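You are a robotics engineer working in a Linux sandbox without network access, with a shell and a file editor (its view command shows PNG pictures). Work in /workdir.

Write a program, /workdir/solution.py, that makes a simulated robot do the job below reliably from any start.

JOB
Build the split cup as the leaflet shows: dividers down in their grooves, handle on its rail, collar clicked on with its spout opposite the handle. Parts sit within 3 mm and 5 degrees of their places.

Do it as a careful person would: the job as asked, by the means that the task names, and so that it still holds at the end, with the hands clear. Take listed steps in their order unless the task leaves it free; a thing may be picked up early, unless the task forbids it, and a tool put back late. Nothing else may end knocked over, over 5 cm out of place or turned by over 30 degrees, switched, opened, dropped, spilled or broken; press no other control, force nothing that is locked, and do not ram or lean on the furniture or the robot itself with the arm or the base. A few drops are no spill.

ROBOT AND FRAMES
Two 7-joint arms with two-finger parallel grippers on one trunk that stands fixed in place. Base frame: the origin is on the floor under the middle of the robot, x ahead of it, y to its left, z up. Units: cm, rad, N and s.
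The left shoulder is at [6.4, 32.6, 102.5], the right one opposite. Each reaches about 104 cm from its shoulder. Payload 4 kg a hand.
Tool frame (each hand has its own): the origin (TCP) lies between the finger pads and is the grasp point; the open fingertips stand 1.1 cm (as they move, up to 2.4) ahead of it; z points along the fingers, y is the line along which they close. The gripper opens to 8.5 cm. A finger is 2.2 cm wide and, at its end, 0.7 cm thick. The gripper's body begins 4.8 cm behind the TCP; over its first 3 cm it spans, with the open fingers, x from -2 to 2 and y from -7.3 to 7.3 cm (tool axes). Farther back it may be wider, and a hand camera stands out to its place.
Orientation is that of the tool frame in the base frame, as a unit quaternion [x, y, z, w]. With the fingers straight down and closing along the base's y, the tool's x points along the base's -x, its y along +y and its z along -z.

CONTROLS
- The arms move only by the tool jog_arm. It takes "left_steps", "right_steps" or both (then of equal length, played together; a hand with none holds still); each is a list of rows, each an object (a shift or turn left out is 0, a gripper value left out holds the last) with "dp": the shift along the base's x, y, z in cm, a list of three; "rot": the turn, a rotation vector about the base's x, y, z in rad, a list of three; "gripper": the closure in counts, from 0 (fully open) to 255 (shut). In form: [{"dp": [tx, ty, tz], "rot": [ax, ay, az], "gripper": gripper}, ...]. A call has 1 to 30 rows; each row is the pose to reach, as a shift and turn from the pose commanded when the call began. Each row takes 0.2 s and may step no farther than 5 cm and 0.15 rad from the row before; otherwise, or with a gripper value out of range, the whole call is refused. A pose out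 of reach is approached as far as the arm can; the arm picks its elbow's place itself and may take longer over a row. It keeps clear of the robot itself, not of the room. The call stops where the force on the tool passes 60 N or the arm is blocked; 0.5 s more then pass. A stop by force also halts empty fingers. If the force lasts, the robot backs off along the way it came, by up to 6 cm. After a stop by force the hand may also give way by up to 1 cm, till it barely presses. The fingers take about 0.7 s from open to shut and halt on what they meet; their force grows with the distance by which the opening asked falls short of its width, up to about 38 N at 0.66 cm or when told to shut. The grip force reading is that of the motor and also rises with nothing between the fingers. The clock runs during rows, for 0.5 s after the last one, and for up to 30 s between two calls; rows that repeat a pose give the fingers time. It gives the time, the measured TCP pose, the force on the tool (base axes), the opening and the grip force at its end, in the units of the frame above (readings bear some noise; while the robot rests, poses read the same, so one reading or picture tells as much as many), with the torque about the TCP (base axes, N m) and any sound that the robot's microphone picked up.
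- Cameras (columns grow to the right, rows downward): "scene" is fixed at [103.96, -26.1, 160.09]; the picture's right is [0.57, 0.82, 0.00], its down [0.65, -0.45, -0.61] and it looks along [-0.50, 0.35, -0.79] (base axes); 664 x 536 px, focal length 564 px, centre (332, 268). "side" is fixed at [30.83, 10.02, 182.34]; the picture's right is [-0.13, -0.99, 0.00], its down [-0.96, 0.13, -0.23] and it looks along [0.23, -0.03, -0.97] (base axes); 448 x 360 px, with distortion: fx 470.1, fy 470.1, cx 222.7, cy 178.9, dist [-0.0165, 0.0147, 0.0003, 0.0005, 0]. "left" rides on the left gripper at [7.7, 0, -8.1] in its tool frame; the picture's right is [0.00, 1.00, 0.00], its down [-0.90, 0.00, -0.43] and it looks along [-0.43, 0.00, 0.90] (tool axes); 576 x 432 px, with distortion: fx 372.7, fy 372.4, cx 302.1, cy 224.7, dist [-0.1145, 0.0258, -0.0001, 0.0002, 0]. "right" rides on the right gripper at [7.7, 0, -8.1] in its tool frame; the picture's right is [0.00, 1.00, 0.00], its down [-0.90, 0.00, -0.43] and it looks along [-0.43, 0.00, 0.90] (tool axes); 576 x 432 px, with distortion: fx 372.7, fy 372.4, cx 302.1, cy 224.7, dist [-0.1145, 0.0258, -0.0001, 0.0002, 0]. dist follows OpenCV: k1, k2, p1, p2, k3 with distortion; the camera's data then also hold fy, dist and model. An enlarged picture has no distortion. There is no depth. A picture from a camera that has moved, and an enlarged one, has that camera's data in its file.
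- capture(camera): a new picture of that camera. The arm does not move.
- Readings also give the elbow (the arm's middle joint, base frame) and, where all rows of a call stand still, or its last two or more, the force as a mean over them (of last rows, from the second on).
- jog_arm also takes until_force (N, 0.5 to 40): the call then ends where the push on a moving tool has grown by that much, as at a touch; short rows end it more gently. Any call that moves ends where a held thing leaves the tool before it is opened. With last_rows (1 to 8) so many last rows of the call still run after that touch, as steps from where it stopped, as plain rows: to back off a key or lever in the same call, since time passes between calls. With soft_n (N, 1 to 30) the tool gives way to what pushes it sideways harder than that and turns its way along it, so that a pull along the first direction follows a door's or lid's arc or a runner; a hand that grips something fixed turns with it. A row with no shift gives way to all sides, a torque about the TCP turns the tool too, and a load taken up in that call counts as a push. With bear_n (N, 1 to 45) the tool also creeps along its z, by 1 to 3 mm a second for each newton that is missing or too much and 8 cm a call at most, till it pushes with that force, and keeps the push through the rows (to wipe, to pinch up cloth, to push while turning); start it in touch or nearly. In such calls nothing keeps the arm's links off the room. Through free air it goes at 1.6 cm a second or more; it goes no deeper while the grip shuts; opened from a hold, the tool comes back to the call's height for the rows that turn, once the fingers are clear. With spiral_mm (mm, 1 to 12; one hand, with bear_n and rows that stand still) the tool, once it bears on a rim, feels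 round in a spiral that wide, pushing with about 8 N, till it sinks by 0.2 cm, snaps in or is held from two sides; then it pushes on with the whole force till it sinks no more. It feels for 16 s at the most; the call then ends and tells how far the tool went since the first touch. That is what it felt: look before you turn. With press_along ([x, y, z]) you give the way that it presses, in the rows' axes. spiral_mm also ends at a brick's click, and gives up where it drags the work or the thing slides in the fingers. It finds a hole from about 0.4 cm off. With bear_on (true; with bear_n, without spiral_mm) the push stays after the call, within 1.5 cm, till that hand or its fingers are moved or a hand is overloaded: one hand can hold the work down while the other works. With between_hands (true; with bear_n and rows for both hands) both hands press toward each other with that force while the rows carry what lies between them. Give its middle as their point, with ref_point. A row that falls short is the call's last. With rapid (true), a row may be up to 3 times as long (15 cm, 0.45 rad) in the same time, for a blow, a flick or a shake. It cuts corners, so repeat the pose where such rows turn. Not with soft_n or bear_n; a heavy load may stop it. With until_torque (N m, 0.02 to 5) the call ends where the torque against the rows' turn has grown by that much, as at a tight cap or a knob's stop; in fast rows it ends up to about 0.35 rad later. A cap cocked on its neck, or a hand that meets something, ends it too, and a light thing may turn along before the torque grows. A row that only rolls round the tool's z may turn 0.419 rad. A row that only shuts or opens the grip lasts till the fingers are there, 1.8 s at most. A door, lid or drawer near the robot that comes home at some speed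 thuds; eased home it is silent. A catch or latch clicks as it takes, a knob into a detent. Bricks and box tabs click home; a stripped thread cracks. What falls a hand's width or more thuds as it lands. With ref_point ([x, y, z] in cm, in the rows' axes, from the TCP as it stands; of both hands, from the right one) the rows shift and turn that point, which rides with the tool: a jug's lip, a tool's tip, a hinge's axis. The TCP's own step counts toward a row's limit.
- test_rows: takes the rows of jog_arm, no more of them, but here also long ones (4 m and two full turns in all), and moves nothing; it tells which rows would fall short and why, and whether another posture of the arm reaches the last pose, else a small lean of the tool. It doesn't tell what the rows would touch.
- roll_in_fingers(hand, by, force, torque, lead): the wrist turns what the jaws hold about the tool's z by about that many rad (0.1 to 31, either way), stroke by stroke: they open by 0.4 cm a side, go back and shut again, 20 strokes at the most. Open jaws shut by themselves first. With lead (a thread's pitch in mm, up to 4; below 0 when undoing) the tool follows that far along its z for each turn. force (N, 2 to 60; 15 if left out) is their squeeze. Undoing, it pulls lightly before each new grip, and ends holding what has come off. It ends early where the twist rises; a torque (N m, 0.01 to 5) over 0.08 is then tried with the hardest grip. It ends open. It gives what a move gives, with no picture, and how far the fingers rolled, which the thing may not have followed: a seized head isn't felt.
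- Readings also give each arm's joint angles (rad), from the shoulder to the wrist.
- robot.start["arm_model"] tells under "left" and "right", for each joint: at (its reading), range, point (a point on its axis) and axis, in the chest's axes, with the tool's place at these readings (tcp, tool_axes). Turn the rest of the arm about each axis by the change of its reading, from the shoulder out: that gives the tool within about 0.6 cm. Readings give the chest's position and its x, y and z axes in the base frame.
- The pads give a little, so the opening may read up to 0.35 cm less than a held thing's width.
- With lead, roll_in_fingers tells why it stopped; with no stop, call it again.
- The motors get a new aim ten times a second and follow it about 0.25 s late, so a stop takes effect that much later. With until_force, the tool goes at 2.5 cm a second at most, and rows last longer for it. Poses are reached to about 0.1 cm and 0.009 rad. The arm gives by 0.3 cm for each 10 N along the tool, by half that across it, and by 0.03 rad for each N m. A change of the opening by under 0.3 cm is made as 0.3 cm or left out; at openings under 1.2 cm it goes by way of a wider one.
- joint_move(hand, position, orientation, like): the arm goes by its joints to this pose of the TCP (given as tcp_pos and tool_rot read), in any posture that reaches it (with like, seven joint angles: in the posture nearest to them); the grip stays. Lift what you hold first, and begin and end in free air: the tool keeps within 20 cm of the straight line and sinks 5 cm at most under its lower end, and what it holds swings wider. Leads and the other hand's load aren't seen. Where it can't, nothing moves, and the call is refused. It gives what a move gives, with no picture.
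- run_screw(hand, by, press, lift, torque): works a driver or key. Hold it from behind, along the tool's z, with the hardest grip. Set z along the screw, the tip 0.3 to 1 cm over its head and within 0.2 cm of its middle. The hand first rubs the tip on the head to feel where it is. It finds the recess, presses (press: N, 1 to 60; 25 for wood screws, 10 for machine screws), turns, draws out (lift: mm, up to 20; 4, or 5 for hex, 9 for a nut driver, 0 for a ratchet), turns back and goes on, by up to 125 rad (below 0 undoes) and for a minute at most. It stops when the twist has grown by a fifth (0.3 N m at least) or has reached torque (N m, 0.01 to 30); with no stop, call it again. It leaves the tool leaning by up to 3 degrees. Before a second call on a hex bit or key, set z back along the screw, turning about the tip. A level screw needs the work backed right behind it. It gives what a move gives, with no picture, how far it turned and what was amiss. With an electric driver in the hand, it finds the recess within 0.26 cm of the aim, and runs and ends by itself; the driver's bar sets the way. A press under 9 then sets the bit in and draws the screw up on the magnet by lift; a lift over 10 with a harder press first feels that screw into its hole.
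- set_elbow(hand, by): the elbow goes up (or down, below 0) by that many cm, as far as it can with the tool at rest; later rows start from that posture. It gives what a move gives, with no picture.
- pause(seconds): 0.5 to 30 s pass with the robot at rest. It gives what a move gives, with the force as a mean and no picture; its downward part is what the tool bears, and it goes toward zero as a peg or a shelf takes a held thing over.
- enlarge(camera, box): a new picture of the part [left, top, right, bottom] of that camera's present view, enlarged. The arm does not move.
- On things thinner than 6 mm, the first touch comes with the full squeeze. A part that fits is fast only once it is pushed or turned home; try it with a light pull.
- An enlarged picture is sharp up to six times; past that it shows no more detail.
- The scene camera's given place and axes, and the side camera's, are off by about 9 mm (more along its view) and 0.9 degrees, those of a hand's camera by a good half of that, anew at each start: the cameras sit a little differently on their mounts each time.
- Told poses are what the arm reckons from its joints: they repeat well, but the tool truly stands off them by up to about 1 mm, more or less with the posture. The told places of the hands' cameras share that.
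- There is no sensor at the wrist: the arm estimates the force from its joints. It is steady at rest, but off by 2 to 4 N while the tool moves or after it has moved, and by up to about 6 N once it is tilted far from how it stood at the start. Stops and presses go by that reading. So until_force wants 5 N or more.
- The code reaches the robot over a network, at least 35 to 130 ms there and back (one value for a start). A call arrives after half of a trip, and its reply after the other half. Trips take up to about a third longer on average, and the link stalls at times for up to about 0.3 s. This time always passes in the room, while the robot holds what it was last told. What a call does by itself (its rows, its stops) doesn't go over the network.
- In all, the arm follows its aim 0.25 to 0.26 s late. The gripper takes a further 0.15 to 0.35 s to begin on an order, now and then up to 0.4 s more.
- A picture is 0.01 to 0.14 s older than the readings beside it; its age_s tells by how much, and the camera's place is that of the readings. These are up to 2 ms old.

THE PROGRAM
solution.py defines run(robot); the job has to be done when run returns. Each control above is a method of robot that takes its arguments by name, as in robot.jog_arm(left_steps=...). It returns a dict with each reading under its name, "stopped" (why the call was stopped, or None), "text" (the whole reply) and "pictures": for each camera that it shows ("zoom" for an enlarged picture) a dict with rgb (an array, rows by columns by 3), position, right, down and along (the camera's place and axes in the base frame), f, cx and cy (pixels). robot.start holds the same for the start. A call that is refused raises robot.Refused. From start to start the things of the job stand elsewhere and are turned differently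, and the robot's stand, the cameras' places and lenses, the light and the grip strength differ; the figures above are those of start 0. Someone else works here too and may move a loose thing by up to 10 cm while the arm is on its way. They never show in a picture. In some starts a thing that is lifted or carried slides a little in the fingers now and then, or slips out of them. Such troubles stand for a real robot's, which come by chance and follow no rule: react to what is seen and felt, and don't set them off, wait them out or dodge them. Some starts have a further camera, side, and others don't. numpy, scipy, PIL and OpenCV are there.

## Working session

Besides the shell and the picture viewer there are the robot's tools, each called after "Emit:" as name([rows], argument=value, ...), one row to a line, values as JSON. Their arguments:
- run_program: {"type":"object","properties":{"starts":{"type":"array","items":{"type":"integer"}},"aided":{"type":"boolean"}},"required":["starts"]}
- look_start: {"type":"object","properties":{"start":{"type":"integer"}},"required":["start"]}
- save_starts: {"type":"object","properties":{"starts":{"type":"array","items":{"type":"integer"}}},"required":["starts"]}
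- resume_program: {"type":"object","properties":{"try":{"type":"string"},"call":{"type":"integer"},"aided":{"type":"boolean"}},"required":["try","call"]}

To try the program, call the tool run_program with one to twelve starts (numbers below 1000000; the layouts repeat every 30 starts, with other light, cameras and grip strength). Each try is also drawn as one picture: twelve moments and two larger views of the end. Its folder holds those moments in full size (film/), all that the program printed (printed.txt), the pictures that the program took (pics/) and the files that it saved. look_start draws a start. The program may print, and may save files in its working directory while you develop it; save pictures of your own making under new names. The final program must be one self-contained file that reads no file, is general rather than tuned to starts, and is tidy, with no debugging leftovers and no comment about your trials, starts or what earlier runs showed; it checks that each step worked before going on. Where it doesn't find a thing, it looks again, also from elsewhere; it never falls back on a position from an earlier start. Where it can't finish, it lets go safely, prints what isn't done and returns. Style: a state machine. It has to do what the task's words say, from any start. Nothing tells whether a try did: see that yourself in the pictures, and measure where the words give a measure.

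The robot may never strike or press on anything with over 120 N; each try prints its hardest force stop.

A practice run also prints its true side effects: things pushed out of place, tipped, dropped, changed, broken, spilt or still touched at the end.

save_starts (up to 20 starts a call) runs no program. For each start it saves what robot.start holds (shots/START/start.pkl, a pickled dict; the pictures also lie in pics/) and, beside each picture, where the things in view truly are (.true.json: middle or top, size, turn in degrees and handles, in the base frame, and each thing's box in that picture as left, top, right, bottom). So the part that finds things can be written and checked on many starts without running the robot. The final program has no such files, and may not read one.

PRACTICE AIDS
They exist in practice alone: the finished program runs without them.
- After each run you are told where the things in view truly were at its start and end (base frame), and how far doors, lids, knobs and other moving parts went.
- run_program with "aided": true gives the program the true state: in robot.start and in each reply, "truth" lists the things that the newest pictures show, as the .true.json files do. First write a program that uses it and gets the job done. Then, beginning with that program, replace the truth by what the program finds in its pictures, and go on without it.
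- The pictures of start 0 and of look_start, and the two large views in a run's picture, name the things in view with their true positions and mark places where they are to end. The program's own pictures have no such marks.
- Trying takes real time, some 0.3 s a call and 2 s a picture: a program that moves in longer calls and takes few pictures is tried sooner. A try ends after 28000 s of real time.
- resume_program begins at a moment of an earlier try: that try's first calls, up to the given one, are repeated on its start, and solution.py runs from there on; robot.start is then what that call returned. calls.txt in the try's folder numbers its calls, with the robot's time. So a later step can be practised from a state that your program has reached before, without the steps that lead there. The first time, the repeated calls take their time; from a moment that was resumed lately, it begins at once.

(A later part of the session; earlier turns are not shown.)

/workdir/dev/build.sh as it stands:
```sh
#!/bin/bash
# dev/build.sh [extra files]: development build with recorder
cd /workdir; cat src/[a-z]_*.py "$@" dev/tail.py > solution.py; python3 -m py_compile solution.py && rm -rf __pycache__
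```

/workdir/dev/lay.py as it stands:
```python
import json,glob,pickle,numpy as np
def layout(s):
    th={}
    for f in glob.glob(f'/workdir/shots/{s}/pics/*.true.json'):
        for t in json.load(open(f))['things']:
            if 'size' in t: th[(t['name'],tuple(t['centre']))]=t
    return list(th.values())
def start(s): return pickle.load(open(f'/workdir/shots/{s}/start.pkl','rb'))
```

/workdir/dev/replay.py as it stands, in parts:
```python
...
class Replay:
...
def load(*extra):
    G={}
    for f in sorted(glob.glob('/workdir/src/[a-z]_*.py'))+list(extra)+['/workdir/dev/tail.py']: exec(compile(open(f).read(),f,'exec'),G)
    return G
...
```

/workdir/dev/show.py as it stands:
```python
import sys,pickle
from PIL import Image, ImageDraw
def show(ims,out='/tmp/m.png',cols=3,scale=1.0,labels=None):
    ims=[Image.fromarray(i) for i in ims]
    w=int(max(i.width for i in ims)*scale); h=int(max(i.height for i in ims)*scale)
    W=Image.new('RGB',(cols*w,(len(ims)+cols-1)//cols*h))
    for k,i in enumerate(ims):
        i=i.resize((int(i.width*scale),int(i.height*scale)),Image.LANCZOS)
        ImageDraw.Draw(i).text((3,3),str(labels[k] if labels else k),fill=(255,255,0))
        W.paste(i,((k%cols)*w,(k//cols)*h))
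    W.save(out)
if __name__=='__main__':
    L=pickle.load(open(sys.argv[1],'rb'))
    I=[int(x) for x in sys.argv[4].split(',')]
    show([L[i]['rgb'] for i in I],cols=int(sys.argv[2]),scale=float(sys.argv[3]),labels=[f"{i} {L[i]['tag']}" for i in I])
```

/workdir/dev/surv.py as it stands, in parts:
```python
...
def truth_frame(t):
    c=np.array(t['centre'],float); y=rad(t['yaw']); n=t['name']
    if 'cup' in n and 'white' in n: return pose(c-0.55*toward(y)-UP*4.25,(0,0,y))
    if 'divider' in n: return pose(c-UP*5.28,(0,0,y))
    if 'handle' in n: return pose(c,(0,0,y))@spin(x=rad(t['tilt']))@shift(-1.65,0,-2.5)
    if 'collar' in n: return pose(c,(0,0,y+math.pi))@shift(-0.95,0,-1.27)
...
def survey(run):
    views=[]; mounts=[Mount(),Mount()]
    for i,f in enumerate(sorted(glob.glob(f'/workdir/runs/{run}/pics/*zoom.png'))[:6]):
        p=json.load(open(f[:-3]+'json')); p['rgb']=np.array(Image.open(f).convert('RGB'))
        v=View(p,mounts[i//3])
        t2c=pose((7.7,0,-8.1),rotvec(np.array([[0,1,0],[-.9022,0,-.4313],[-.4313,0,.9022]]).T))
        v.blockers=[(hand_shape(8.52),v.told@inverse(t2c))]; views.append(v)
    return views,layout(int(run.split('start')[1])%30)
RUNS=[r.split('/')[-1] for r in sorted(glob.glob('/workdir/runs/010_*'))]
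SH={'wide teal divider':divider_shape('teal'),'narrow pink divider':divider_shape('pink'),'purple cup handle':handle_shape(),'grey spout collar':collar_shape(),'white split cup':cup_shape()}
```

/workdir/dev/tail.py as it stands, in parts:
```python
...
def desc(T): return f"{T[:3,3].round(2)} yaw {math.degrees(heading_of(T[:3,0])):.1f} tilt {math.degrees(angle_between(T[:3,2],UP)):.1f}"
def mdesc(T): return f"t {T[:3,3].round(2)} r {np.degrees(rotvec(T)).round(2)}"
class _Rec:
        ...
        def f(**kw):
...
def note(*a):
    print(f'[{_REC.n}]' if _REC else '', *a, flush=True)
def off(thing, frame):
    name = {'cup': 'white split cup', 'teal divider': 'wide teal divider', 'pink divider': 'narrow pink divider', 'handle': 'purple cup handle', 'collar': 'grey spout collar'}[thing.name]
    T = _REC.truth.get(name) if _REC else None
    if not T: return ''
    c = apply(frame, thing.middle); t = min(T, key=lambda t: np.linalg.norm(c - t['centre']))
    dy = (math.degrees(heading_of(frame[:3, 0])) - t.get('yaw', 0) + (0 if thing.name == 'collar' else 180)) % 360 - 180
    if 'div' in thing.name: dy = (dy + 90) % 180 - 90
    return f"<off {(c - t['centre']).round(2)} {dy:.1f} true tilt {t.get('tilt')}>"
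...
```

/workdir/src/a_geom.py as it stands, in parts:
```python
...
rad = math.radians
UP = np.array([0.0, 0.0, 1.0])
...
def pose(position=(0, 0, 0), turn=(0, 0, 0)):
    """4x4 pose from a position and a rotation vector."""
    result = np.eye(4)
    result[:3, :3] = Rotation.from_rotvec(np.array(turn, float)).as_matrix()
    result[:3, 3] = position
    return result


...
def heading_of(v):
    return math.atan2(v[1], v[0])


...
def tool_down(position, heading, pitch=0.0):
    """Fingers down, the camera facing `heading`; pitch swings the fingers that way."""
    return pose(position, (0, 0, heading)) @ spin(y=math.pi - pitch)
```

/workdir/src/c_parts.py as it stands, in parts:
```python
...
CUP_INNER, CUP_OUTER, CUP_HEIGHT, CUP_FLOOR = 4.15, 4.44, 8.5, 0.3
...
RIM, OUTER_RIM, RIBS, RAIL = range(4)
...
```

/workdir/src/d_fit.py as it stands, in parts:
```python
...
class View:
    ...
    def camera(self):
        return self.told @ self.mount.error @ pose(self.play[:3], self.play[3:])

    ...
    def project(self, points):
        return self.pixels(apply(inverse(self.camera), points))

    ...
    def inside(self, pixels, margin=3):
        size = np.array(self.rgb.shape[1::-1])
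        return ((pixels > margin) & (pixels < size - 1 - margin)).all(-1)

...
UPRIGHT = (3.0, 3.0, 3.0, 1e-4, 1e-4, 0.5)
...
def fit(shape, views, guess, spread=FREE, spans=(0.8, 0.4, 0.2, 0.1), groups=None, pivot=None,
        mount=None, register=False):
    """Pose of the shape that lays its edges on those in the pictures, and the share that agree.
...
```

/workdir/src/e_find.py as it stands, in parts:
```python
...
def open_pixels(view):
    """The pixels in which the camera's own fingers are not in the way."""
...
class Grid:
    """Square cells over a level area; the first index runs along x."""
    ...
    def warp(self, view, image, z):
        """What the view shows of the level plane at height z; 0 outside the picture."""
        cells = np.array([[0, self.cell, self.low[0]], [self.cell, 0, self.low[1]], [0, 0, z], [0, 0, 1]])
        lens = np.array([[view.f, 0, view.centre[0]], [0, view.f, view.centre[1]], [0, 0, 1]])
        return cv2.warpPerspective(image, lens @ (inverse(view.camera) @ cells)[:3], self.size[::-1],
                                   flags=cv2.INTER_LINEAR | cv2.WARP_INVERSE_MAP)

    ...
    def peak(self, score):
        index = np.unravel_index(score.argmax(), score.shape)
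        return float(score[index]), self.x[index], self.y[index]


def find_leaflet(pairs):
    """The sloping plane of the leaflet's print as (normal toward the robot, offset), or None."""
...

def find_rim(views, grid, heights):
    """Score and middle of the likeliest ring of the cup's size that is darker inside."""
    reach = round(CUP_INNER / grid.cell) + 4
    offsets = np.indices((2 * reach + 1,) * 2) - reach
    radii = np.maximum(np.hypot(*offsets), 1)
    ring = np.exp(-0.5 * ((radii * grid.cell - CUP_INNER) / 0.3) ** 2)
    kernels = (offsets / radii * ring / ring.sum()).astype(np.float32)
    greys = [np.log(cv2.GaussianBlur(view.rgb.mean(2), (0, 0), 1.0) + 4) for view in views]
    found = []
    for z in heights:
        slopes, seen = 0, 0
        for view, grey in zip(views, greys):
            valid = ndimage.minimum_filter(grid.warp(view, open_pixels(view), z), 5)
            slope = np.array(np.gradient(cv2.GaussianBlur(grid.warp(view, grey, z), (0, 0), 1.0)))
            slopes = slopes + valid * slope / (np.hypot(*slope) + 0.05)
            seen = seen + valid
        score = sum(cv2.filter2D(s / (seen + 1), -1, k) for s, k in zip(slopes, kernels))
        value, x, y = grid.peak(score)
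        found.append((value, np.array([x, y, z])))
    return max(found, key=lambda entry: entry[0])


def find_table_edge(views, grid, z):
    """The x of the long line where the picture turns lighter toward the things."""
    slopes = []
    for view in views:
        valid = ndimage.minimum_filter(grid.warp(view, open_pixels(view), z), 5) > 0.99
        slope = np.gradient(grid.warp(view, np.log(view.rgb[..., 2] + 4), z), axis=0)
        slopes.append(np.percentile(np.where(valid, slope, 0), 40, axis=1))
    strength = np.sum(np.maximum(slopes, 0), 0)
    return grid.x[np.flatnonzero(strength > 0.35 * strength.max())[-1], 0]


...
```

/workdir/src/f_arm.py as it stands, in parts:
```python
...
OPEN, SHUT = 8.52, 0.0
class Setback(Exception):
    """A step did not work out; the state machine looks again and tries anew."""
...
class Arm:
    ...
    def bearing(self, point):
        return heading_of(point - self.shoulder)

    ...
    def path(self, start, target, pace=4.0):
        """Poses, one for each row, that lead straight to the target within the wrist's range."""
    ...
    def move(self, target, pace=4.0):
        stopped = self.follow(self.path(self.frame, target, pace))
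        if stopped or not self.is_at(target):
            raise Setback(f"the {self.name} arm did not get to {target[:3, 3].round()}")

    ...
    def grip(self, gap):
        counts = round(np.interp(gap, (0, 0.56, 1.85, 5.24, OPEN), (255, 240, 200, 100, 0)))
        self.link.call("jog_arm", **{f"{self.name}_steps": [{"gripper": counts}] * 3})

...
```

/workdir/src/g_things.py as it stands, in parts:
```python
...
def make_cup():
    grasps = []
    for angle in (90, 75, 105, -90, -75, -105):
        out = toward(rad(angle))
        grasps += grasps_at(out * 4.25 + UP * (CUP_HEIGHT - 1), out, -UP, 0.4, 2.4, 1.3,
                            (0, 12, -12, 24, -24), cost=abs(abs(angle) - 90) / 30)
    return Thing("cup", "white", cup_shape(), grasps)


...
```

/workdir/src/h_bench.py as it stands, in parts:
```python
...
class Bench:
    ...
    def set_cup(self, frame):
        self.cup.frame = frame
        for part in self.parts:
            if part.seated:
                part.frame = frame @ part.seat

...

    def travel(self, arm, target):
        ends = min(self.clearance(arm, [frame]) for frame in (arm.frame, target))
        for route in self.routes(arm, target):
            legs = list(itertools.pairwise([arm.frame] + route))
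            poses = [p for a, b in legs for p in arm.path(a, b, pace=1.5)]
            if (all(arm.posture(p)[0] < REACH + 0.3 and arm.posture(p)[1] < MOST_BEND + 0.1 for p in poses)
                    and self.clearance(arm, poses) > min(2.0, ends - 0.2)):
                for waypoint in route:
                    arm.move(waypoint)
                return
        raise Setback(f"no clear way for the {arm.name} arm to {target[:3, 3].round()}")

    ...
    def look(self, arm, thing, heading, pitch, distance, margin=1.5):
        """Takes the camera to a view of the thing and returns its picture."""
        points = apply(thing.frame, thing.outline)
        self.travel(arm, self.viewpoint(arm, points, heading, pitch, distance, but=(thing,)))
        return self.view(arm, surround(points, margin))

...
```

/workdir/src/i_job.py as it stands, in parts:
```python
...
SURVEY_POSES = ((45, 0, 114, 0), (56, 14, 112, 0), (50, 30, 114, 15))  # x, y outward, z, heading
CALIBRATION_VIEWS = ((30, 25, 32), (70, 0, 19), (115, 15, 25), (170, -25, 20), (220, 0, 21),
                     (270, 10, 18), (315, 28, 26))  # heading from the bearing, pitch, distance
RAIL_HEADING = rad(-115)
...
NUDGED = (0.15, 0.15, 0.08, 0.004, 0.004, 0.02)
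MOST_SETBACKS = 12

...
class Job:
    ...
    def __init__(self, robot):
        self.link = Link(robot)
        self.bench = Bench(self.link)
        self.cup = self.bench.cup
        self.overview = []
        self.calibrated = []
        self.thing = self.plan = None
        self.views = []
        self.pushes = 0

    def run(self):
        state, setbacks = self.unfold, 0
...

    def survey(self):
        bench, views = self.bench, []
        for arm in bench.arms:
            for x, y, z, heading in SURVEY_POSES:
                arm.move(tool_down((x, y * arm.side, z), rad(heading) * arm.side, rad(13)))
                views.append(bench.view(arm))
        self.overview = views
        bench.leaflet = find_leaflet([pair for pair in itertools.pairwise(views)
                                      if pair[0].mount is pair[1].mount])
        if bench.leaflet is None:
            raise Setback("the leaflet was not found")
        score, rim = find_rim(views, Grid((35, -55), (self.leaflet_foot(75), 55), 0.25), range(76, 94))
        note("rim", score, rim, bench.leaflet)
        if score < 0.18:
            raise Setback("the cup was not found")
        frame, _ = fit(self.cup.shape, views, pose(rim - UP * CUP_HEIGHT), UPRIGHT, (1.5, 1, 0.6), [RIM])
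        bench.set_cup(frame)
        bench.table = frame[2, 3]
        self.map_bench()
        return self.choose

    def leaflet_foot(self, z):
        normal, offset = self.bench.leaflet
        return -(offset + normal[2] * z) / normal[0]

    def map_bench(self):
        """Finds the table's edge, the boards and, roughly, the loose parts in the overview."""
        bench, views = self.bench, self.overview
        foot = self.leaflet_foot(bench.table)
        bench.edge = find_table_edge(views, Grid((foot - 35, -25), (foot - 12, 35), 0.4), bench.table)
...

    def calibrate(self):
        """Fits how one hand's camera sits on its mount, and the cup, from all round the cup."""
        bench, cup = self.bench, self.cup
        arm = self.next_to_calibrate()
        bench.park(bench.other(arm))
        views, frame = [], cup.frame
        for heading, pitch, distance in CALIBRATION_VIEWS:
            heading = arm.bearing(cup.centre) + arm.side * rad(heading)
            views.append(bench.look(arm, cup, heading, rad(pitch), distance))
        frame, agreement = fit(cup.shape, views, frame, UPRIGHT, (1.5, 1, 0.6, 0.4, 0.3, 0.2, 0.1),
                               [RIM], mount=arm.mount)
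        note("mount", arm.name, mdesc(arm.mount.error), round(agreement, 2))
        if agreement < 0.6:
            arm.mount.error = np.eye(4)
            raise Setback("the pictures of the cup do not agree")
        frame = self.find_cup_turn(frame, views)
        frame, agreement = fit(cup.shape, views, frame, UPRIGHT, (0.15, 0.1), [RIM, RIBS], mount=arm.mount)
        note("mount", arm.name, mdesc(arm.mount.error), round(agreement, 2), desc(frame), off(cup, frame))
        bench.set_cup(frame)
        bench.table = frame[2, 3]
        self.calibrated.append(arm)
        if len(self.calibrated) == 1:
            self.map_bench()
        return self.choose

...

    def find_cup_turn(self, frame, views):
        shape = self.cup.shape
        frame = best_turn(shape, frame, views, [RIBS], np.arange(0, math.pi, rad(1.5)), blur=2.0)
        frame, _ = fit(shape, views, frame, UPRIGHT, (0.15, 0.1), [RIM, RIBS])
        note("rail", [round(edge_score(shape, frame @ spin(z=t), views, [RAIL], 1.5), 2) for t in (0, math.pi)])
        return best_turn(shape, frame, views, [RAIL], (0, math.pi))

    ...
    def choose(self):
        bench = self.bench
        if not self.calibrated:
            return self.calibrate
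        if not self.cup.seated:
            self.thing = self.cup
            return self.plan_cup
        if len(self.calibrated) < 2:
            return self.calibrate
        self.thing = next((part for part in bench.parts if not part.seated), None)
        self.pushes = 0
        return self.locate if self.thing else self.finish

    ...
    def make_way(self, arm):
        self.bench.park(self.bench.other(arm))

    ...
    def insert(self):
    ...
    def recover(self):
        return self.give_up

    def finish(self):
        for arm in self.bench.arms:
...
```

View /tmp/m.png

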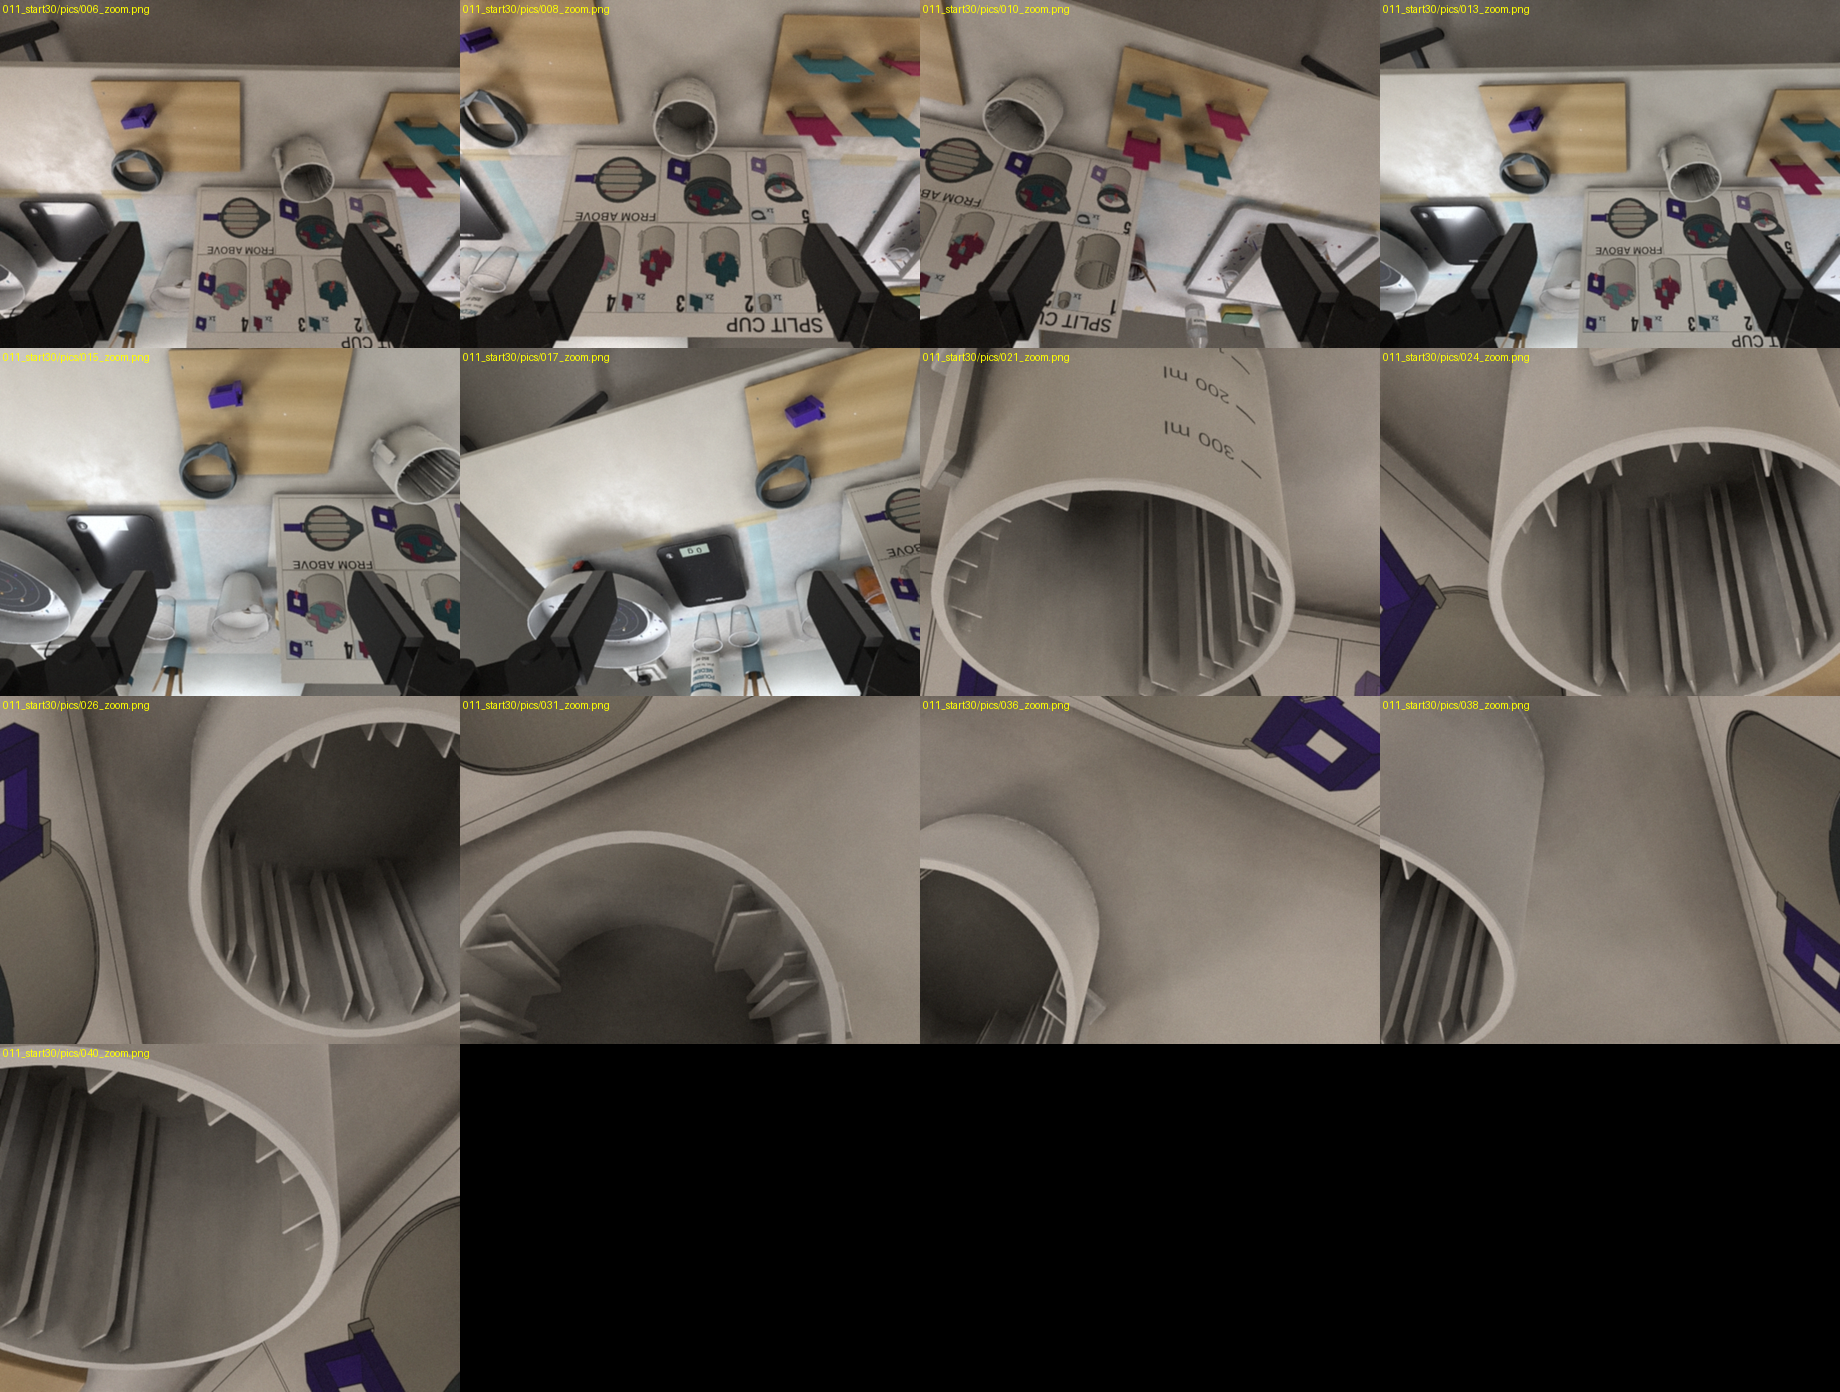

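```bash
cd /workdir && python3 - <<'E'
s=open('src/e_find.py').read()
a=s.index('def find_rim'); b=s.index('def find_table_edge')
s=s[:a]+'''def find_rim(views, grid, heights):
    """Score and middle of the likeliest sharp ring of the cup's size that is darker inside."""
    reach = round((CUP_INNER + 1.5) / grid.cell)
    offsets = np.indices((2 * reach + 1,) * 2) - reach
    radii = np.maximum(np.hypot(*offsets), 1)
    sharp, soft = (np.exp(-0.5 * ((radii * grid.cell - CUP_INNER) / w) ** 2) for w in (0.15, 0.6))
    kernels = (offsets / radii * (sharp / sharp.sum() - 0.8 * soft / soft.sum())).astype(np.float32)
    greys = [np.log(cv2.GaussianBlur(view.rgb.mean(2), (0, 0), 0.7) + 4) for view in views]
    found = []
    for z in heights:
        total = seen = 0
        for view, grey in zip(views, greys):
            valid = ndimage.minimum_filter(grid.warp(view, open_pixels(view), z), 3)
            slope = np.array(np.gradient(grid.warp(view, grey, z)))
            slope *= valid / (np.hypot(*slope) + 0.05)
            score = sum(cv2.filter2D(s, -1, kernel) for s, kernel in zip(slope, kernels))
            total, seen = total + ndimage.maximum_filter(score, 5), seen + valid
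        value, x, y = grid.peak(cv2.blur(total, (3, 3)) / (cv2.blur(seen, (reach, reach)) + 1))
        found.append((value, np.array([x, y, z])))
    note("rims", [round(f[0], 2) for f in found])
    return max(found, key=lambda entry: entry[0])


'''+s[b:]
open('src/e_find.py','w').write(s)
E
echo "def note(*a): print(*a) if VERB else None
VERB=False" >> dev/lib.py
cat > /tmp/a.py <<'E'
import sys; sys.path.insert(0,'/workdir/dev')
from surv import *
import lib; lib.VERB=True
for run in RUNS+['011_start30','009_start30','009_start35']:
    views,T=survey(run); t1=time.time()
    cup=truth_frame([t for t in T if 'white' in t['name']][0])
    sc,rim=find_rim(views,Grid((35,-55),(cup[0,3]+10,55),0.2),np.arange(76,94,1.0)); t2=time.time()
    F,ag=fit(SH['white split cup'],views,pose(rim-UP*8.5),UPRIGHT,(1,.6,.4),[RIM])
    print(run,'rim %.2f'%sc,(rim-cup[:3,3]-UP*8.5).round(1),'t %.1f'%(t2-t1),(F-cup)[:3,3].round(1),ag)
E
python3 /tmp/a.py
```

```text
rims [0.14, 0.14, 0.18, 0.18, 0.17, 0.18, 0.25, 0.36, 0.42, 0.26, 0.17, 0.18, 0.18, 0.18, 0.17, 0.17, 0.17, 0.17]
010_start63 rim 0.42 [-0.2  0.3 -0.5] t 1.7 [-0.1  0.3 -0.6] 0.8293736501079914
rims [0.15, 0.16, 0.16, 0.13, 0.14, 0.15, 0.18, 0.31, 0.39, 0.36, 0.17, 0.12, 0.13, 0.15, 0.13, 0.14, 0.15, 0.14]
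010_start65 rim 0.39 [ 1.4 -0.3 -0.5] t 1.9 [ 1.2 -0.5 -0.1] 0.7918781725888325
rims [0.16, 0.15, 0.17, 0.13, 0.15, 0.17, 0.24, 0.32, 0.31, 0.18, 0.13, 0.12, 0.13, 0.13, 0.14, 0.14, 0.14, 0.15]
010_start70 rim 0.32 [ 0.6 -0.4 -1.5] t 1.5 [-0.2 -0.6 -0.7] 0.4341801385681293
rims [0.15, 0.16, 0.19, 0.18, 0.16, 0.17, 0.23, 0.31, 0.35, 0.24, 0.17, 0.17, 0.17, 0.17, 0.17, 0.17, 0.17, 0.17]
010_start72 rim 0.35 [ 0.4  0.  -0.5] t 1.7 [ 0.3  0.1 -0.1] 0.5856832971800434
rims [0.14, 0.16, 0.18, 0.18, 0.16, 0.17, 0.17, 0.26, 0.37, 0.32, 0.15, 0.15, 0.15, 0.15, 0.16, 0.15, 0.15, 0.15]
010_start76 rim 0.37 [ 0.5  0.2 -0.5] t 1.5 [ 0.3 -0.  -0.5] 0.3488888888888889
rims [0.16, 0.16, 0.16, 0.16, 0.17, 0.23, 0.36, 0.47, 0.36, 0.17, 0.14, 0.14, 0.15, 0.15, 0.14, 0.15, 0.15, 0.15]
010_start78 rim 0.47 [ 0.7  0.  -1.5] t 1.5 [ 0.7  0.  -1.3] 0.6658878504672897
rims [0.16, 0.19, 0.21, 0.19, 0.18, 0.19, 0.3, 0.39, 0.39, 0.21, 0.16, 0.15, 0.15, 0.15, 0.15, 0.15, 0.16, 0.15]
010_start79 rim 0.39 [ 0.7  0.3 -1.5] t 1.7 [ 0.2  0.1 -0.7] 0.8288888888888889
rims [0.1, 0.12, 0.14, 0.17, 0.18, 0.17, 0.15, 0.18, 0.25, 0.37, 0.34, 0.2, 0.12, 0.12, 0.12, 0.13, 0.15, 0.13]
010_start81 rim 0.37 [ 0.5 -0.4  0.5] t 1.8 [-0.1 -0.4  1.4] 0.7888888888888889
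rims [0.17, 0.21, 0.24, 0.25, 0.2, 0.2, 0.31, 0.39, 0.35, 0.19, 0.13, 0.14, 0.13, 0.12, 0.12, 0.15, 0.16, 0.15]
010_start82 rim 0.39 [ 0.9  0.5 -1.5] t 1.7 [ 0.8  0.2 -1.1] 0.8410757946210269
rims [0.2, 0.21, 0.23, 0.2, 0.18, 0.17, 0.3, 0.45, 0.38, 0.19, 0.19, 0.18, 0.17, 0.16, 0.16, 0.15, 0.14, 0.14]
010_start84 rim 0.45 [ 1.2  0.2 -1.5] t 1.4 [ 1.   0.1 -1.1] 0.6777777777777778
rims [0.14, 0.15, 0.18, 0.22, 0.21, 0.2, 0.29, 0.33, 0.29, 0.17, 0.15, 0.16, 0.16, 0.17, 0.17, 0.17, 0.18, 0.17]
010_start87 rim 0.33 [ 0.8 -0.3 -1.5] t 1.5 [ 0.7 -0.5 -1.2] 0.7481108312342569
rims [0.15, 0.16, 0.16, 0.16, 0.17, 0.17, 0.21, 0.29, 0.4, 0.3, 0.13, 0.13, 0.13, 0.13, 0.13, 0.13, 0.13, 0.13]
010_start89 rim 0.40 [ 0.8 -0.5 -0.5] t 1.8 [ 0.3 -0.6  0.1] 0.6822222222222222
rims [0.12, 0.13, 0.14, 0.15, 0.15, 0.2, 0.17, 0.26, 0.32, 0.24, 0.15, 0.13, 0.13, 0.12, 0.17, 0.17, 0.14, 0.13]
011_start30 rim 0.32 [-0.7  0.2 -0.5] t 1.6 [-1.2 -0.1  0.5] 0.7155963302752294
rims [0.15, 0.18, 0.18, 0.2, 0.21, 0.16, 0.17, 0.27, 0.28, 0.19, 0.15, 0.14, 0.13, 0.13, 0.15, 0.13, 0.15, 0.18]
009_start30 rim 0.28 [-0.7 -0.  -0.5] t 1.7 [-1.1 -0.3  0.1] 0.6933333333333334
rims [0.18, 0.18, 0.18, 0.18, 0.19, 0.17, 0.25, 0.31, 0.3, 0.21, 0.17, 0.15, 0.16, 0.15, 0.16, 0.15, 0.15, 0.15]
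009_start35 rim 0.31 [ 0.4  0.7 -1.5] t 1.9 [-0.   0.5 -1. ] 0.5806451612903226
```

```bash
cd /workdir && sed -i '/note("rims"/d' src/e_find.py && python3 - <<'E'
s=open('src/i_job.py').read()
a=s.index('    def survey(self):'); b=s.index('    def leaflet_foot')
s=s[:a]+'''    def survey(self):
        """Takes wide pictures from high up and finds the leaflet, the cup and the parts."""
        bench, views = self.bench, []
        aside = np.array([2, -3, 1]) * (self.surveys % 3)
        self.surveys += 1
        for arm in [arm for arm in bench.arms if not arm.load]:
            arm.grip(OPEN)
            for *place, heading in SURVEY_POSES:
                place = (place + aside) * (1, arm.side, 1)
                bench.travel(arm, tool_down(place, rad(heading) * arm.side, rad(13)))
                views.append(bench.view(arm))
        self.overview = views
        bench.leaflet = bench.leaflet or find_leaflet(
            [(a, b) for a, b in itertools.pairwise(views) if a.mount is b.mount])
        if bench.leaflet is None:
            raise Setback("the leaflet was not found")
        heights = [bench.table + CUP_HEIGHT] if self.calibrated else range(77, 93)
        score, rim = find_rim(views, Grid((35, -50), (self.leaflet_foot(74), 50), 0.2), heights)
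        note("rim", score, rim, bench.leaflet)
        if score < 0.2:
            raise Setback("the cup was not found")
        turn = 0 if self.cup.frame is None else heading_of(self.cup.frame[:3, 0])
        bench.set_cup(pose(rim - UP * CUP_HEIGHT, (0, 0, turn)))
        bench.table = self.cup.frame[2, 3]
        if len(views) > len(SURVEY_POSES):
            self.map_bench()
        return self.measure_cup

'''+s[b:]
a=s.index('    def calibrate(self):'); b=s.index('    def find_cup_turn')
s=s[:a]+'''    def measure_cup(self):
        """Measures the cup from close by and, the first time for a hand, how its camera sits."""
        bench, cup = self.bench, self.cup
        arm = min((arm for arm in bench.arms if not arm.load),
                  key=lambda a: (cup.seated and a in self.calibrated, np.linalg.norm(cup.centre - a.shoulder)))
        mount = None if arm in self.calibrated else arm.mount
        self.make_way(arm)
        views, frame = [], cup.frame
        for heading, pitch, distance in CUP_VIEWS if mount else CUP_VIEWS[:3]:
            heading = arm.bearing(cup.centre) + arm.side * rad(heading)
            views.append(bench.look(arm, cup, heading, rad(pitch), distance))
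            views[-1].blockers = views[-1].blockers[:2]
            frame, _ = fit(cup.shape, views, frame, UPRIGHT, (1.8, 1, 0.6, 0.4, 0.2), [RIM], mount=mount)
            agreement = fit(cup.shape, views[-1:], frame, NUDGED, (0.2, 0.1), [RIM])[1]
            note("view", round(agreement, 2), desc(frame), mdesc(arm.mount.error))
            if agreement < 0.5:
                if mount:
                    mount.error = np.eye(4)
                raise Setback("the cup is not where it was")
            bench.set_cup(frame)
        frame = self.find_cup_turn(frame, views)
        frame, agreement = fit(cup.shape, views, frame, UPRIGHT, (0.2, 0.15, 0.1), [RIM, RIBS], mount=mount)
        note("mount", arm.name, mdesc(arm.mount.error), round(agreement, 2), desc(frame), off(cup, frame))
        bench.set_cup(frame)
        bench.table = frame[2, 3]
        self.calibrated += [arm] * bool(mount)
        if mount and len(self.calibrated) == 1:
            self.map_bench()
        return self.choose

'''+s[b:]
s=s.replace('''        if not self.calibrated:
            return self.calibrate
        if not self.cup.seated:''','''        if any(arm.load for arm in bench.arms):
            return self.set_down if self.plan.twin is None else self.align
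        if not self.cup.seated:''')
s=s.replace("            return self.calibrate\n","            return self.measure_cup\n")
s=s.replace('''CALIBRATION_VIEWS = ((30, 25, 32), (70, 0, 19), (115, 15, 25), (170, -25, 20), (220, 0, 21),
                     (270, 10, 18), (315, 28, 26))''','''CUP_VIEWS = ((30, 25, 34), (70, 5, 28), (115, 15, 25), (170, -25, 22), (220, 0, 23),
             (270, 10, 21), (315, 28, 28))''')
s=s.replace("        self.pushes = 0\n\n    def run","        self.pushes = self.surveys = 0\n\n    def run")
s=s.replace('''        return self.give_up

    def finish''','''        bench = self.bench
        for arm in bench.arms:
            if arm.load and arm.gap < self.hold_gap - 0.1:
                arm.load = None
        return self.survey

    def finish''')
s=s.replace("MOST_SETBACKS = 12","MOST_SETBACKS = 3")
open('src/i_job.py','w').write(s)
s=open('src/h_bench.py').read()
s=s.replace('''    def travel(self, arm, target):
        ends''','''    def travel(self, arm, target):
        if self.table is None:
            return arm.move(target)
        ends''')
open('src/h_bench.py','w').write(s)
s=open('src/g_things.py').read()
s=s.replace("out, -UP, 0.4, 2.4, 1.3","out, -UP, 0.4, 1.5, 1.3")
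open('src/g_things.py','w').write(s)
E
dev/build.sh
```

```text
(no output)
```

Emit:
run_program(starts=[30], aided=true)

```text
start 30: the program ran to its end; ended at 94 s after 59 calls; force stops 0; side effects: none; picture: runs/012_start30/film.png
truly, at the start (base frame, cm): white split cup middle [65.1, 11.1, 80.2], turned -109.0 degrees; narrow pink divider middle [57.2, 42.4, 82.2], turned -90.0 degrees; wide teal divider middle [57.1, 30.8, 82.2], turned -90.0 degrees; wide teal divider middle [65.7, 42.4, 82.2], turned -90.0 degrees; narrow pink divider middle [65.6, 30.8, 82.2], turned -90.0 degrees; purple cup handle middle [55.7, -16.7, 79.4], turned -80.0 degrees; grey spout collar middle [67.2, -19.9, 78.2], turned -25.0 degrees; cup parts board middle [59.7, -12.1, 76.4], turned -89.0 degrees; divider stand middle [61.1, 36.6, 77.6], turned -90.0 degrees
truly, at the end (base frame, cm): white split cup middle [65.1, 11.1, 80.2], turned -109.0 degrees; narrow pink divider middle [57.2, 42.4, 82.2], turned -90.0 degrees; wide teal divider middle [57.1, 30.8, 82.2], turned -90.0 degrees; wide teal divider middle [65.7, 42.4, 82.2], turned -90.0 degrees; narrow pink divider middle [65.6, 30.8, 82.2], turned -90.0 degrees; purple cup handle middle [55.7, -16.7, 79.4], turned -80.0 degrees; grey spout collar middle [67.2, -19.9, 78.2], turned -25.0 degrees; split cup leaflet middle [82.5, 12.0, 89.5], turned -90.0 degrees; cup parts board middle [59.7, -12.1, 76.4], turned -89.0 degrees; divider stand middle [61.1, 36.6, 77.6], turned -90.0 degrees; berry stir stick middle [97.3, 8.1, 83.1], turned -171.0 degrees; violet stir stick middle [98.3, 17.4, 83.1], turned 161.0 degrees; berry paint cup middle [97.6, 6.1, 80.6], turned -90.0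 degrees; violet paint cup middle [97.6, 15.6, 80.6], turned -90.0 degrees; gold stir stick middle [98.1, -1.1, 83.1], turned -173.0 degrees; teal stir stick middle [97.3, 27.4, 83.1], turned 176.0 degrees
e cup is not where it was
[21] STATE recover None t 37.5
[21] STATE survey None t 37.5
[35] rim 0.3096403181552887 [64.8 11.8 84. ] (array([-0.86, -0.03,  0.51]), np.float64(23.82296318314157))
[35] coarse teal divider 0.6 [56.68 31.   76.1 ] yaw -90.0 tilt 0.0 <off [-0.42  0.2  -0.83] 0.0 true tilt 0>
[35] coarse teal divider 0.56 [65.68 42.5  76.1 ] yaw -100.0 tilt 0.0 <off [-0.02  0.1  -0.83] -10.0 true tilt 0>
[35] coarse pink divider 0.62 [65.68 31.   76.1 ] yaw 90.0 tilt 0.0 <off [ 0.08  0.2  -0.83] 0.0 true tilt 0>
[35] coarse pink divider 0.56 [57.18 42.5  76.1 ] yaw -90.0 tilt 0.0 <off [-0.02  0.1  -0.83] 0.0 true tilt 0>
[35] coarse handle 0.54 [ 54.63 -15.01  76.1 ] yaw -70.0 tilt 0.0 <off [-0.52  0.2  -0.8 ] 10.0 true tilt 0>
[35] coarse collar 0.65 [ 67.42 -20.12  76.1 ] yaw 140.0 tilt 0.0 <off [-0.52  0.4  -0.84] -15.0 true tilt 9>
[35] table 75.5 edge 48.678327410546935 foot 72.07832741054693
[35] STATE measure_cup None t 55.4
[38] view 1.0 [64.66 11.31 75.98] yaw -0.5 tilt 0.0 t [ 0.01 -0.01  0.01] r [-0.39 -0.07 -0.09]
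[40] view 0.26 [65.08 10.06 75.22] yaw -23.1 tilt 0.0 t [-0.69  0.29 -0.42] r [ 0.89 -0.79 -0.39]
setback in measure_cup: the cup is not where it was
[40] STATE recover None t 66.3
[40] STATE survey None t 66.3
[54] rim 0.33180105686187744 [64.8 11.8 84. ] (array([-0.86, -0.03,  0.51]), np.float64(23.82296318314157))
[54] coarse teal divider 0.61 [57.18 31.   76.1 ] yaw -100.0 tilt 0.0 <off [ 0.08  0.2  -0.83] -10.0 true tilt 0>
[54] coarse teal divider 0.53 [65.68 42.5  76.1 ] yaw -100.0 tilt 0.0 <off [-0.02  0.1  -0.83] -10.0 true tilt 0>
[54] coarse pink divider 0.61 [65.68 31.   76.1 ] yaw 90.0 tilt 0.0 <off [ 0.08  0.2  -0.83] 0.0 true tilt 0>
[54] coarse pink divider 0.55 [57.18 42.5  76.1 ] yaw -90.0 tilt 0.0 <off [-0.02  0.1  -0.83] 0.0 true tilt 0>
[54] coarse handle 0.54 [ 55.18 -14.91  76.1 ] yaw -90.0 tilt 0.0 <off [-0.52  0.2  -0.8 ] -10.0 true tilt 0>
[54] coarse collar 0.65 [ 67.42 -20.12  76.1 ] yaw 140.0 tilt 0.0 <off [-0.52  0.4  -0.84] -15.0 true tilt 9>
[54] table 75.5 edge 48.678327410546935 foot 72.07832741054693
[54] STATE measure_cup None t 83.8
[57] view 0.99 [64.66 11.33 75.97] yaw -0.4 tilt 0.0 t [ 0.01 -0.01  0.01] r [-0.38 -0.05 -0.07]
[59] view 0.23 [64.41 10.69 75.51] yaw -16.9 tilt 0.0 t [-0.   -0.03 -0.05] r [0.04 0.02 0.02]
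setback in measure_cup: the cup is not where it was
[59] STATE give_up None t 93.8
not done: teal divider, teal divider, pink divider, pink divider, handle, collar
cpu 8
```

```bash
cd /workdir && cat > dev/dbg.py <<'E'
"""python3 dev/dbg.py RUN CALL: replays up to CALL, and hooks fit() to keep its arguments."""
import sys; sys.path.insert(0,'/workdir/dev')
from replay import *
from show import show
import cv2,io,contextlib,copy
def hook(run,stop=None,quiet=True):
    G=load(); fits=[]; f0=G['fit']
    def fit(shape,views,guess,*a,**k):
        pre=[(v.told.copy(),v.mount.error.copy()) for v in views]
        r=f0(shape,views,guess,*a,**k)
        fits.append(dict(n=G['_REC'].n,shape=shape,views=list(views),guess=guess,a=a,k=k,frame=r[0],ag=r[1],pre=pre,post=[v.camera.copy() for v in views])); return r
    G['fit']=fit; R=Replay(run,stop); J=G['Job']; i0=J.__init__
    def init(s,robot): i0(s,robot); G['job']=s
    J.__init__=init
    buf=io.StringIO()
    try:
        with contextlib.redirect_stdout(buf) if quiet else contextlib.nullcontext(): G['run'](R)
    except End as e: print(e)
    G['fit']=f0; G['out']=buf.getvalue()
    return G,fits
def overlay(G,view,shape,frames,cam=None,groups=None):
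    im=view.rgb.astype(np.uint8).copy(); told=view.told
    if cam is not None: view.told=cam@np.linalg.inv(view.mount.error)
    for frame,col in zip(frames,((0,255,0),(255,0,0),(0,0,255))):
        p,n,i=G['visible_edges'](shape,frame,view,groups)
        for q in view.project(G['apply'](frame,p)): cv2.circle(im,(int(round(q[0]*16)),int(round(q[1]*16))),20,col,-1,cv2.LINE_AA,4)
    view.told=told
    return im
def draw(G,fits,cols=3,scale=1.0):
    ims=[];lab=[]
    for f in fits:
        for v,c in zip(f['views'],f['post']): ims.append(overlay(G,v,f['shape'],[f['frame']],c)); lab.append(f"{f['n']} {f['ag']:.2f}")
    show(ims,cols=cols,scale=scale,labels=lab)
if __name__=='__main__':
    ns=[int(x) for x in sys.argv[2].split(',')]
    G,fits=hook(sys.argv[1],max(ns))
    draw(G,[[f for f in fits if f['n']==n][-1] for n in ns],cols=int(sys.argv[3]) if len(sys.argv)>3 else 3,scale=float(sys.argv[4]) if len(sys.argv)>4 else 1.0)
E
head -14 runs/012*/printed.txt | tail -4; cat > /tmp/a.py <<'E'
import sys; sys.path.insert(0,'/workdir/dev')
from dbg import *
G,fits=hook('012',21)
f=fits[-2]; ims=[]
for v,(t,m),c in zip(f['views'],f['pre'],f['post']):
    ims.append(overlay(G,v,f['shape'],[f['guess']],t@m,[0])); ims.append(overlay(G,v,f['shape'],[f['frame']],c,[0]))
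show(ims,cols=2)
E
python3 /tmp/a.py
```

```text
[16] STATE measure_cup None t 26.0
[19] view 1.0 [64.65 11.34 75.96] yaw -0.3 tilt 0.0 t [ 0.01 -0.01  0.01] r [-0.38 -0.07 -0.1 ]
[21] view 0.23 [64.31 10.72 75.6 ] yaw -3.3 tilt 0.0 t [-0.09  0.13 -0.01] r [-0.01  0.3   0.39]
setback in measure_cup: the cup is not where it was
end
```

View /tmp/m.png

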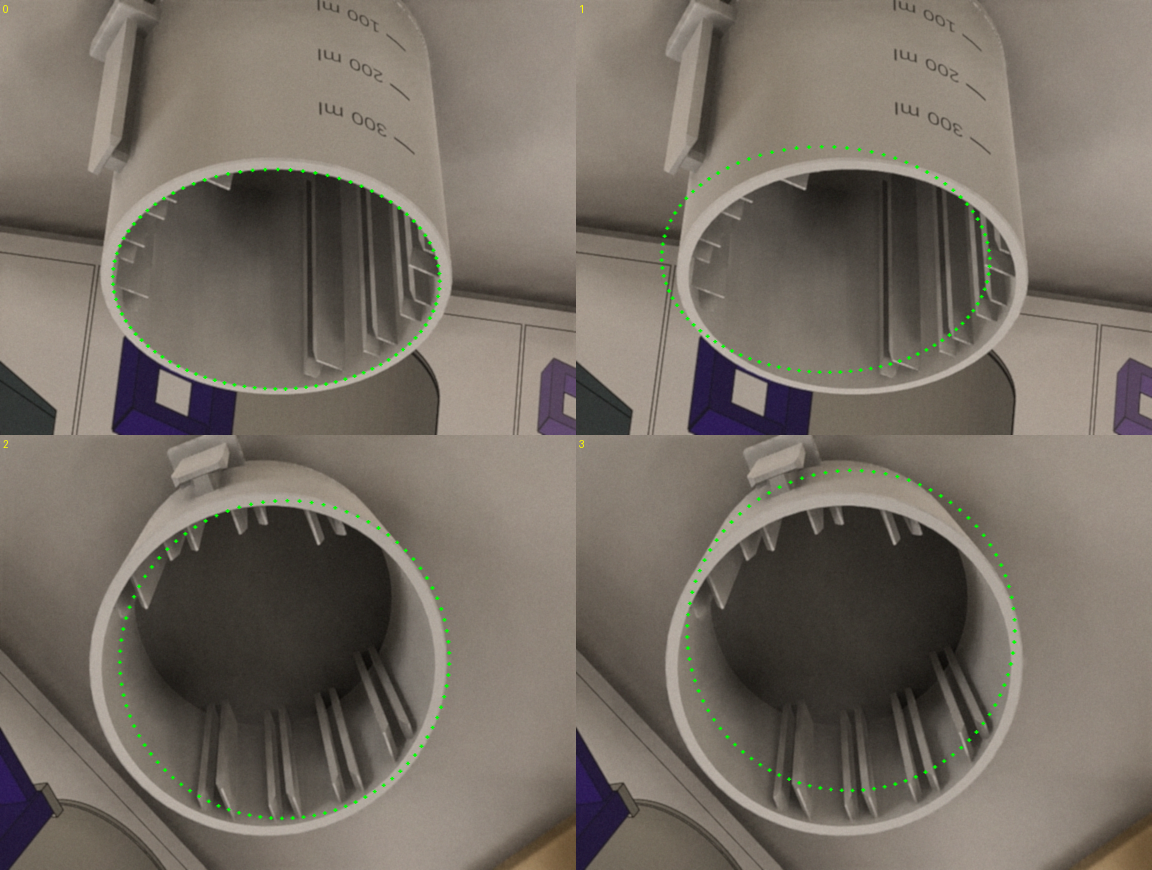

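```bash
cd /workdir && cat > /tmp/a.py <<'E'
import sys; sys.path.insert(0,'/workdir/dev')
from dbg import *
G,fits=hook('012',21); globals().update({k:v for k,v in G.items() if not k.startswith('__')})
f=fits[-2]; V=f['views']; m=V[0].mount
for sp in ((1.8,),(1.8,1),(1.8,1,.6),(1.8,1,.6,.4),(1.8,1,.6,.4,.3),(1.8,1,.6,.4,.2)):
  for rz in (.5,1e-4):
    m.error=f['pre'][0][1].copy()
    F,a=fit(f['shape'],V,f['guess'],(3,3,3,1e-4,1e-4,rz),sp,[0],mount=m); print(sp,rz,desc(F),round(a,2),mdesc(m.error))
m.error=np.eye(4)
for v in V:
    F,a=fit(f['shape'],[v],f['guess'],(3,3,3,1e-4,1e-4,1e-4),(1.8,1,.6,.4,.2),[0]); print(desc(F),a,desc(v.told))
E
python3 /tmp/a.py
```

```text
end
(1.8,) 0.5 [60.99 11.38 78.24] yaw -47.2 tilt 0.0 0.17 t [0.25 0.02 0.38] r [1.81 3.24 3.39]
(1.8,) 0.0001 [64.79 11.49 76.07] yaw -0.3 tilt 0.0 0.98 t [0.   0.06 0.05] r [-0.37  0.49 -0.43]
(1.8, 1) 0.5 [64.03 10.94 75.62] yaw -56.6 tilt 0.0 0.0 t [ 0.07 -0.04  0.01] r [-0.11  0.4   0.43]
(1.8, 1) 0.0001 [64.84 11.37 76.08] yaw -0.3 tilt 0.0 0.99 t [0.01 0.06 0.06] r [-0.32  0.17 -0.2 ]
(1.8, 1, 0.6) 0.5 [64.16 10.97 75.87] yaw -32.0 tilt 0.0 0.14 t [ 0.06 -0.09 -0.01] r [-0.8   0.4   0.43]
(1.8, 1, 0.6) 0.0001 [64.84 11.37 76.09] yaw -0.3 tilt 0.0 0.99 t [0.02 0.06 0.06] r [-0.34  0.16 -0.21]
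(1.8, 1, 0.6, 0.4) 0.5 [64.06 10.9  75.95] yaw -12.6 tilt 0.0 0.17 t [ 0.04 -0.02  0.02] r [-0.51  0.46  0.47]
(1.8, 1, 0.6, 0.4) 0.0001 [64.84 11.37 76.09] yaw -0.3 tilt 0.0 0.99 t [0.02 0.05 0.06] r [-0.36  0.15 -0.21]
(1.8, 1, 0.6, 0.4, 0.3) 0.5 [64.24 10.74 75.65] yaw -0.8 tilt 0.0 0.19 t [-0.05  0.22  0.1 ] r [0.2  0.28 0.51]
(1.8, 1, 0.6, 0.4, 0.3) 0.0001 [65.19 11.71 76.04] yaw -0.3 tilt 0.0 1.0 t [0.15 0.41 0.43] r [-0.43  0.16 -0.25]
(1.8, 1, 0.6, 0.4, 0.2) 0.5 [64.31 10.72 75.6 ] yaw -3.3 tilt 0.0 0.19 t [-0.09  0.13 -0.01] r [-0.01  0.3   0.39]
(1.8, 1, 0.6, 0.4, 0.2) 0.0001 [65.19 11.71 76.04] yaw -0.3 tilt 0.0 1.0 t [0.15 0.41 0.43] r [-0.43  0.16 -0.25]
[64.57 11.36 75.76] yaw -0.3 tilt 0.0 1.0 [ 41.57   7.41 105.42] yaw 100.7 tilt 129.7
[64.89 11.04 76.23] yaw -0.3 tilt 0.0 1.0 [ 60.65   5.27 109.18] yaw 140.0 tilt 159.4
```

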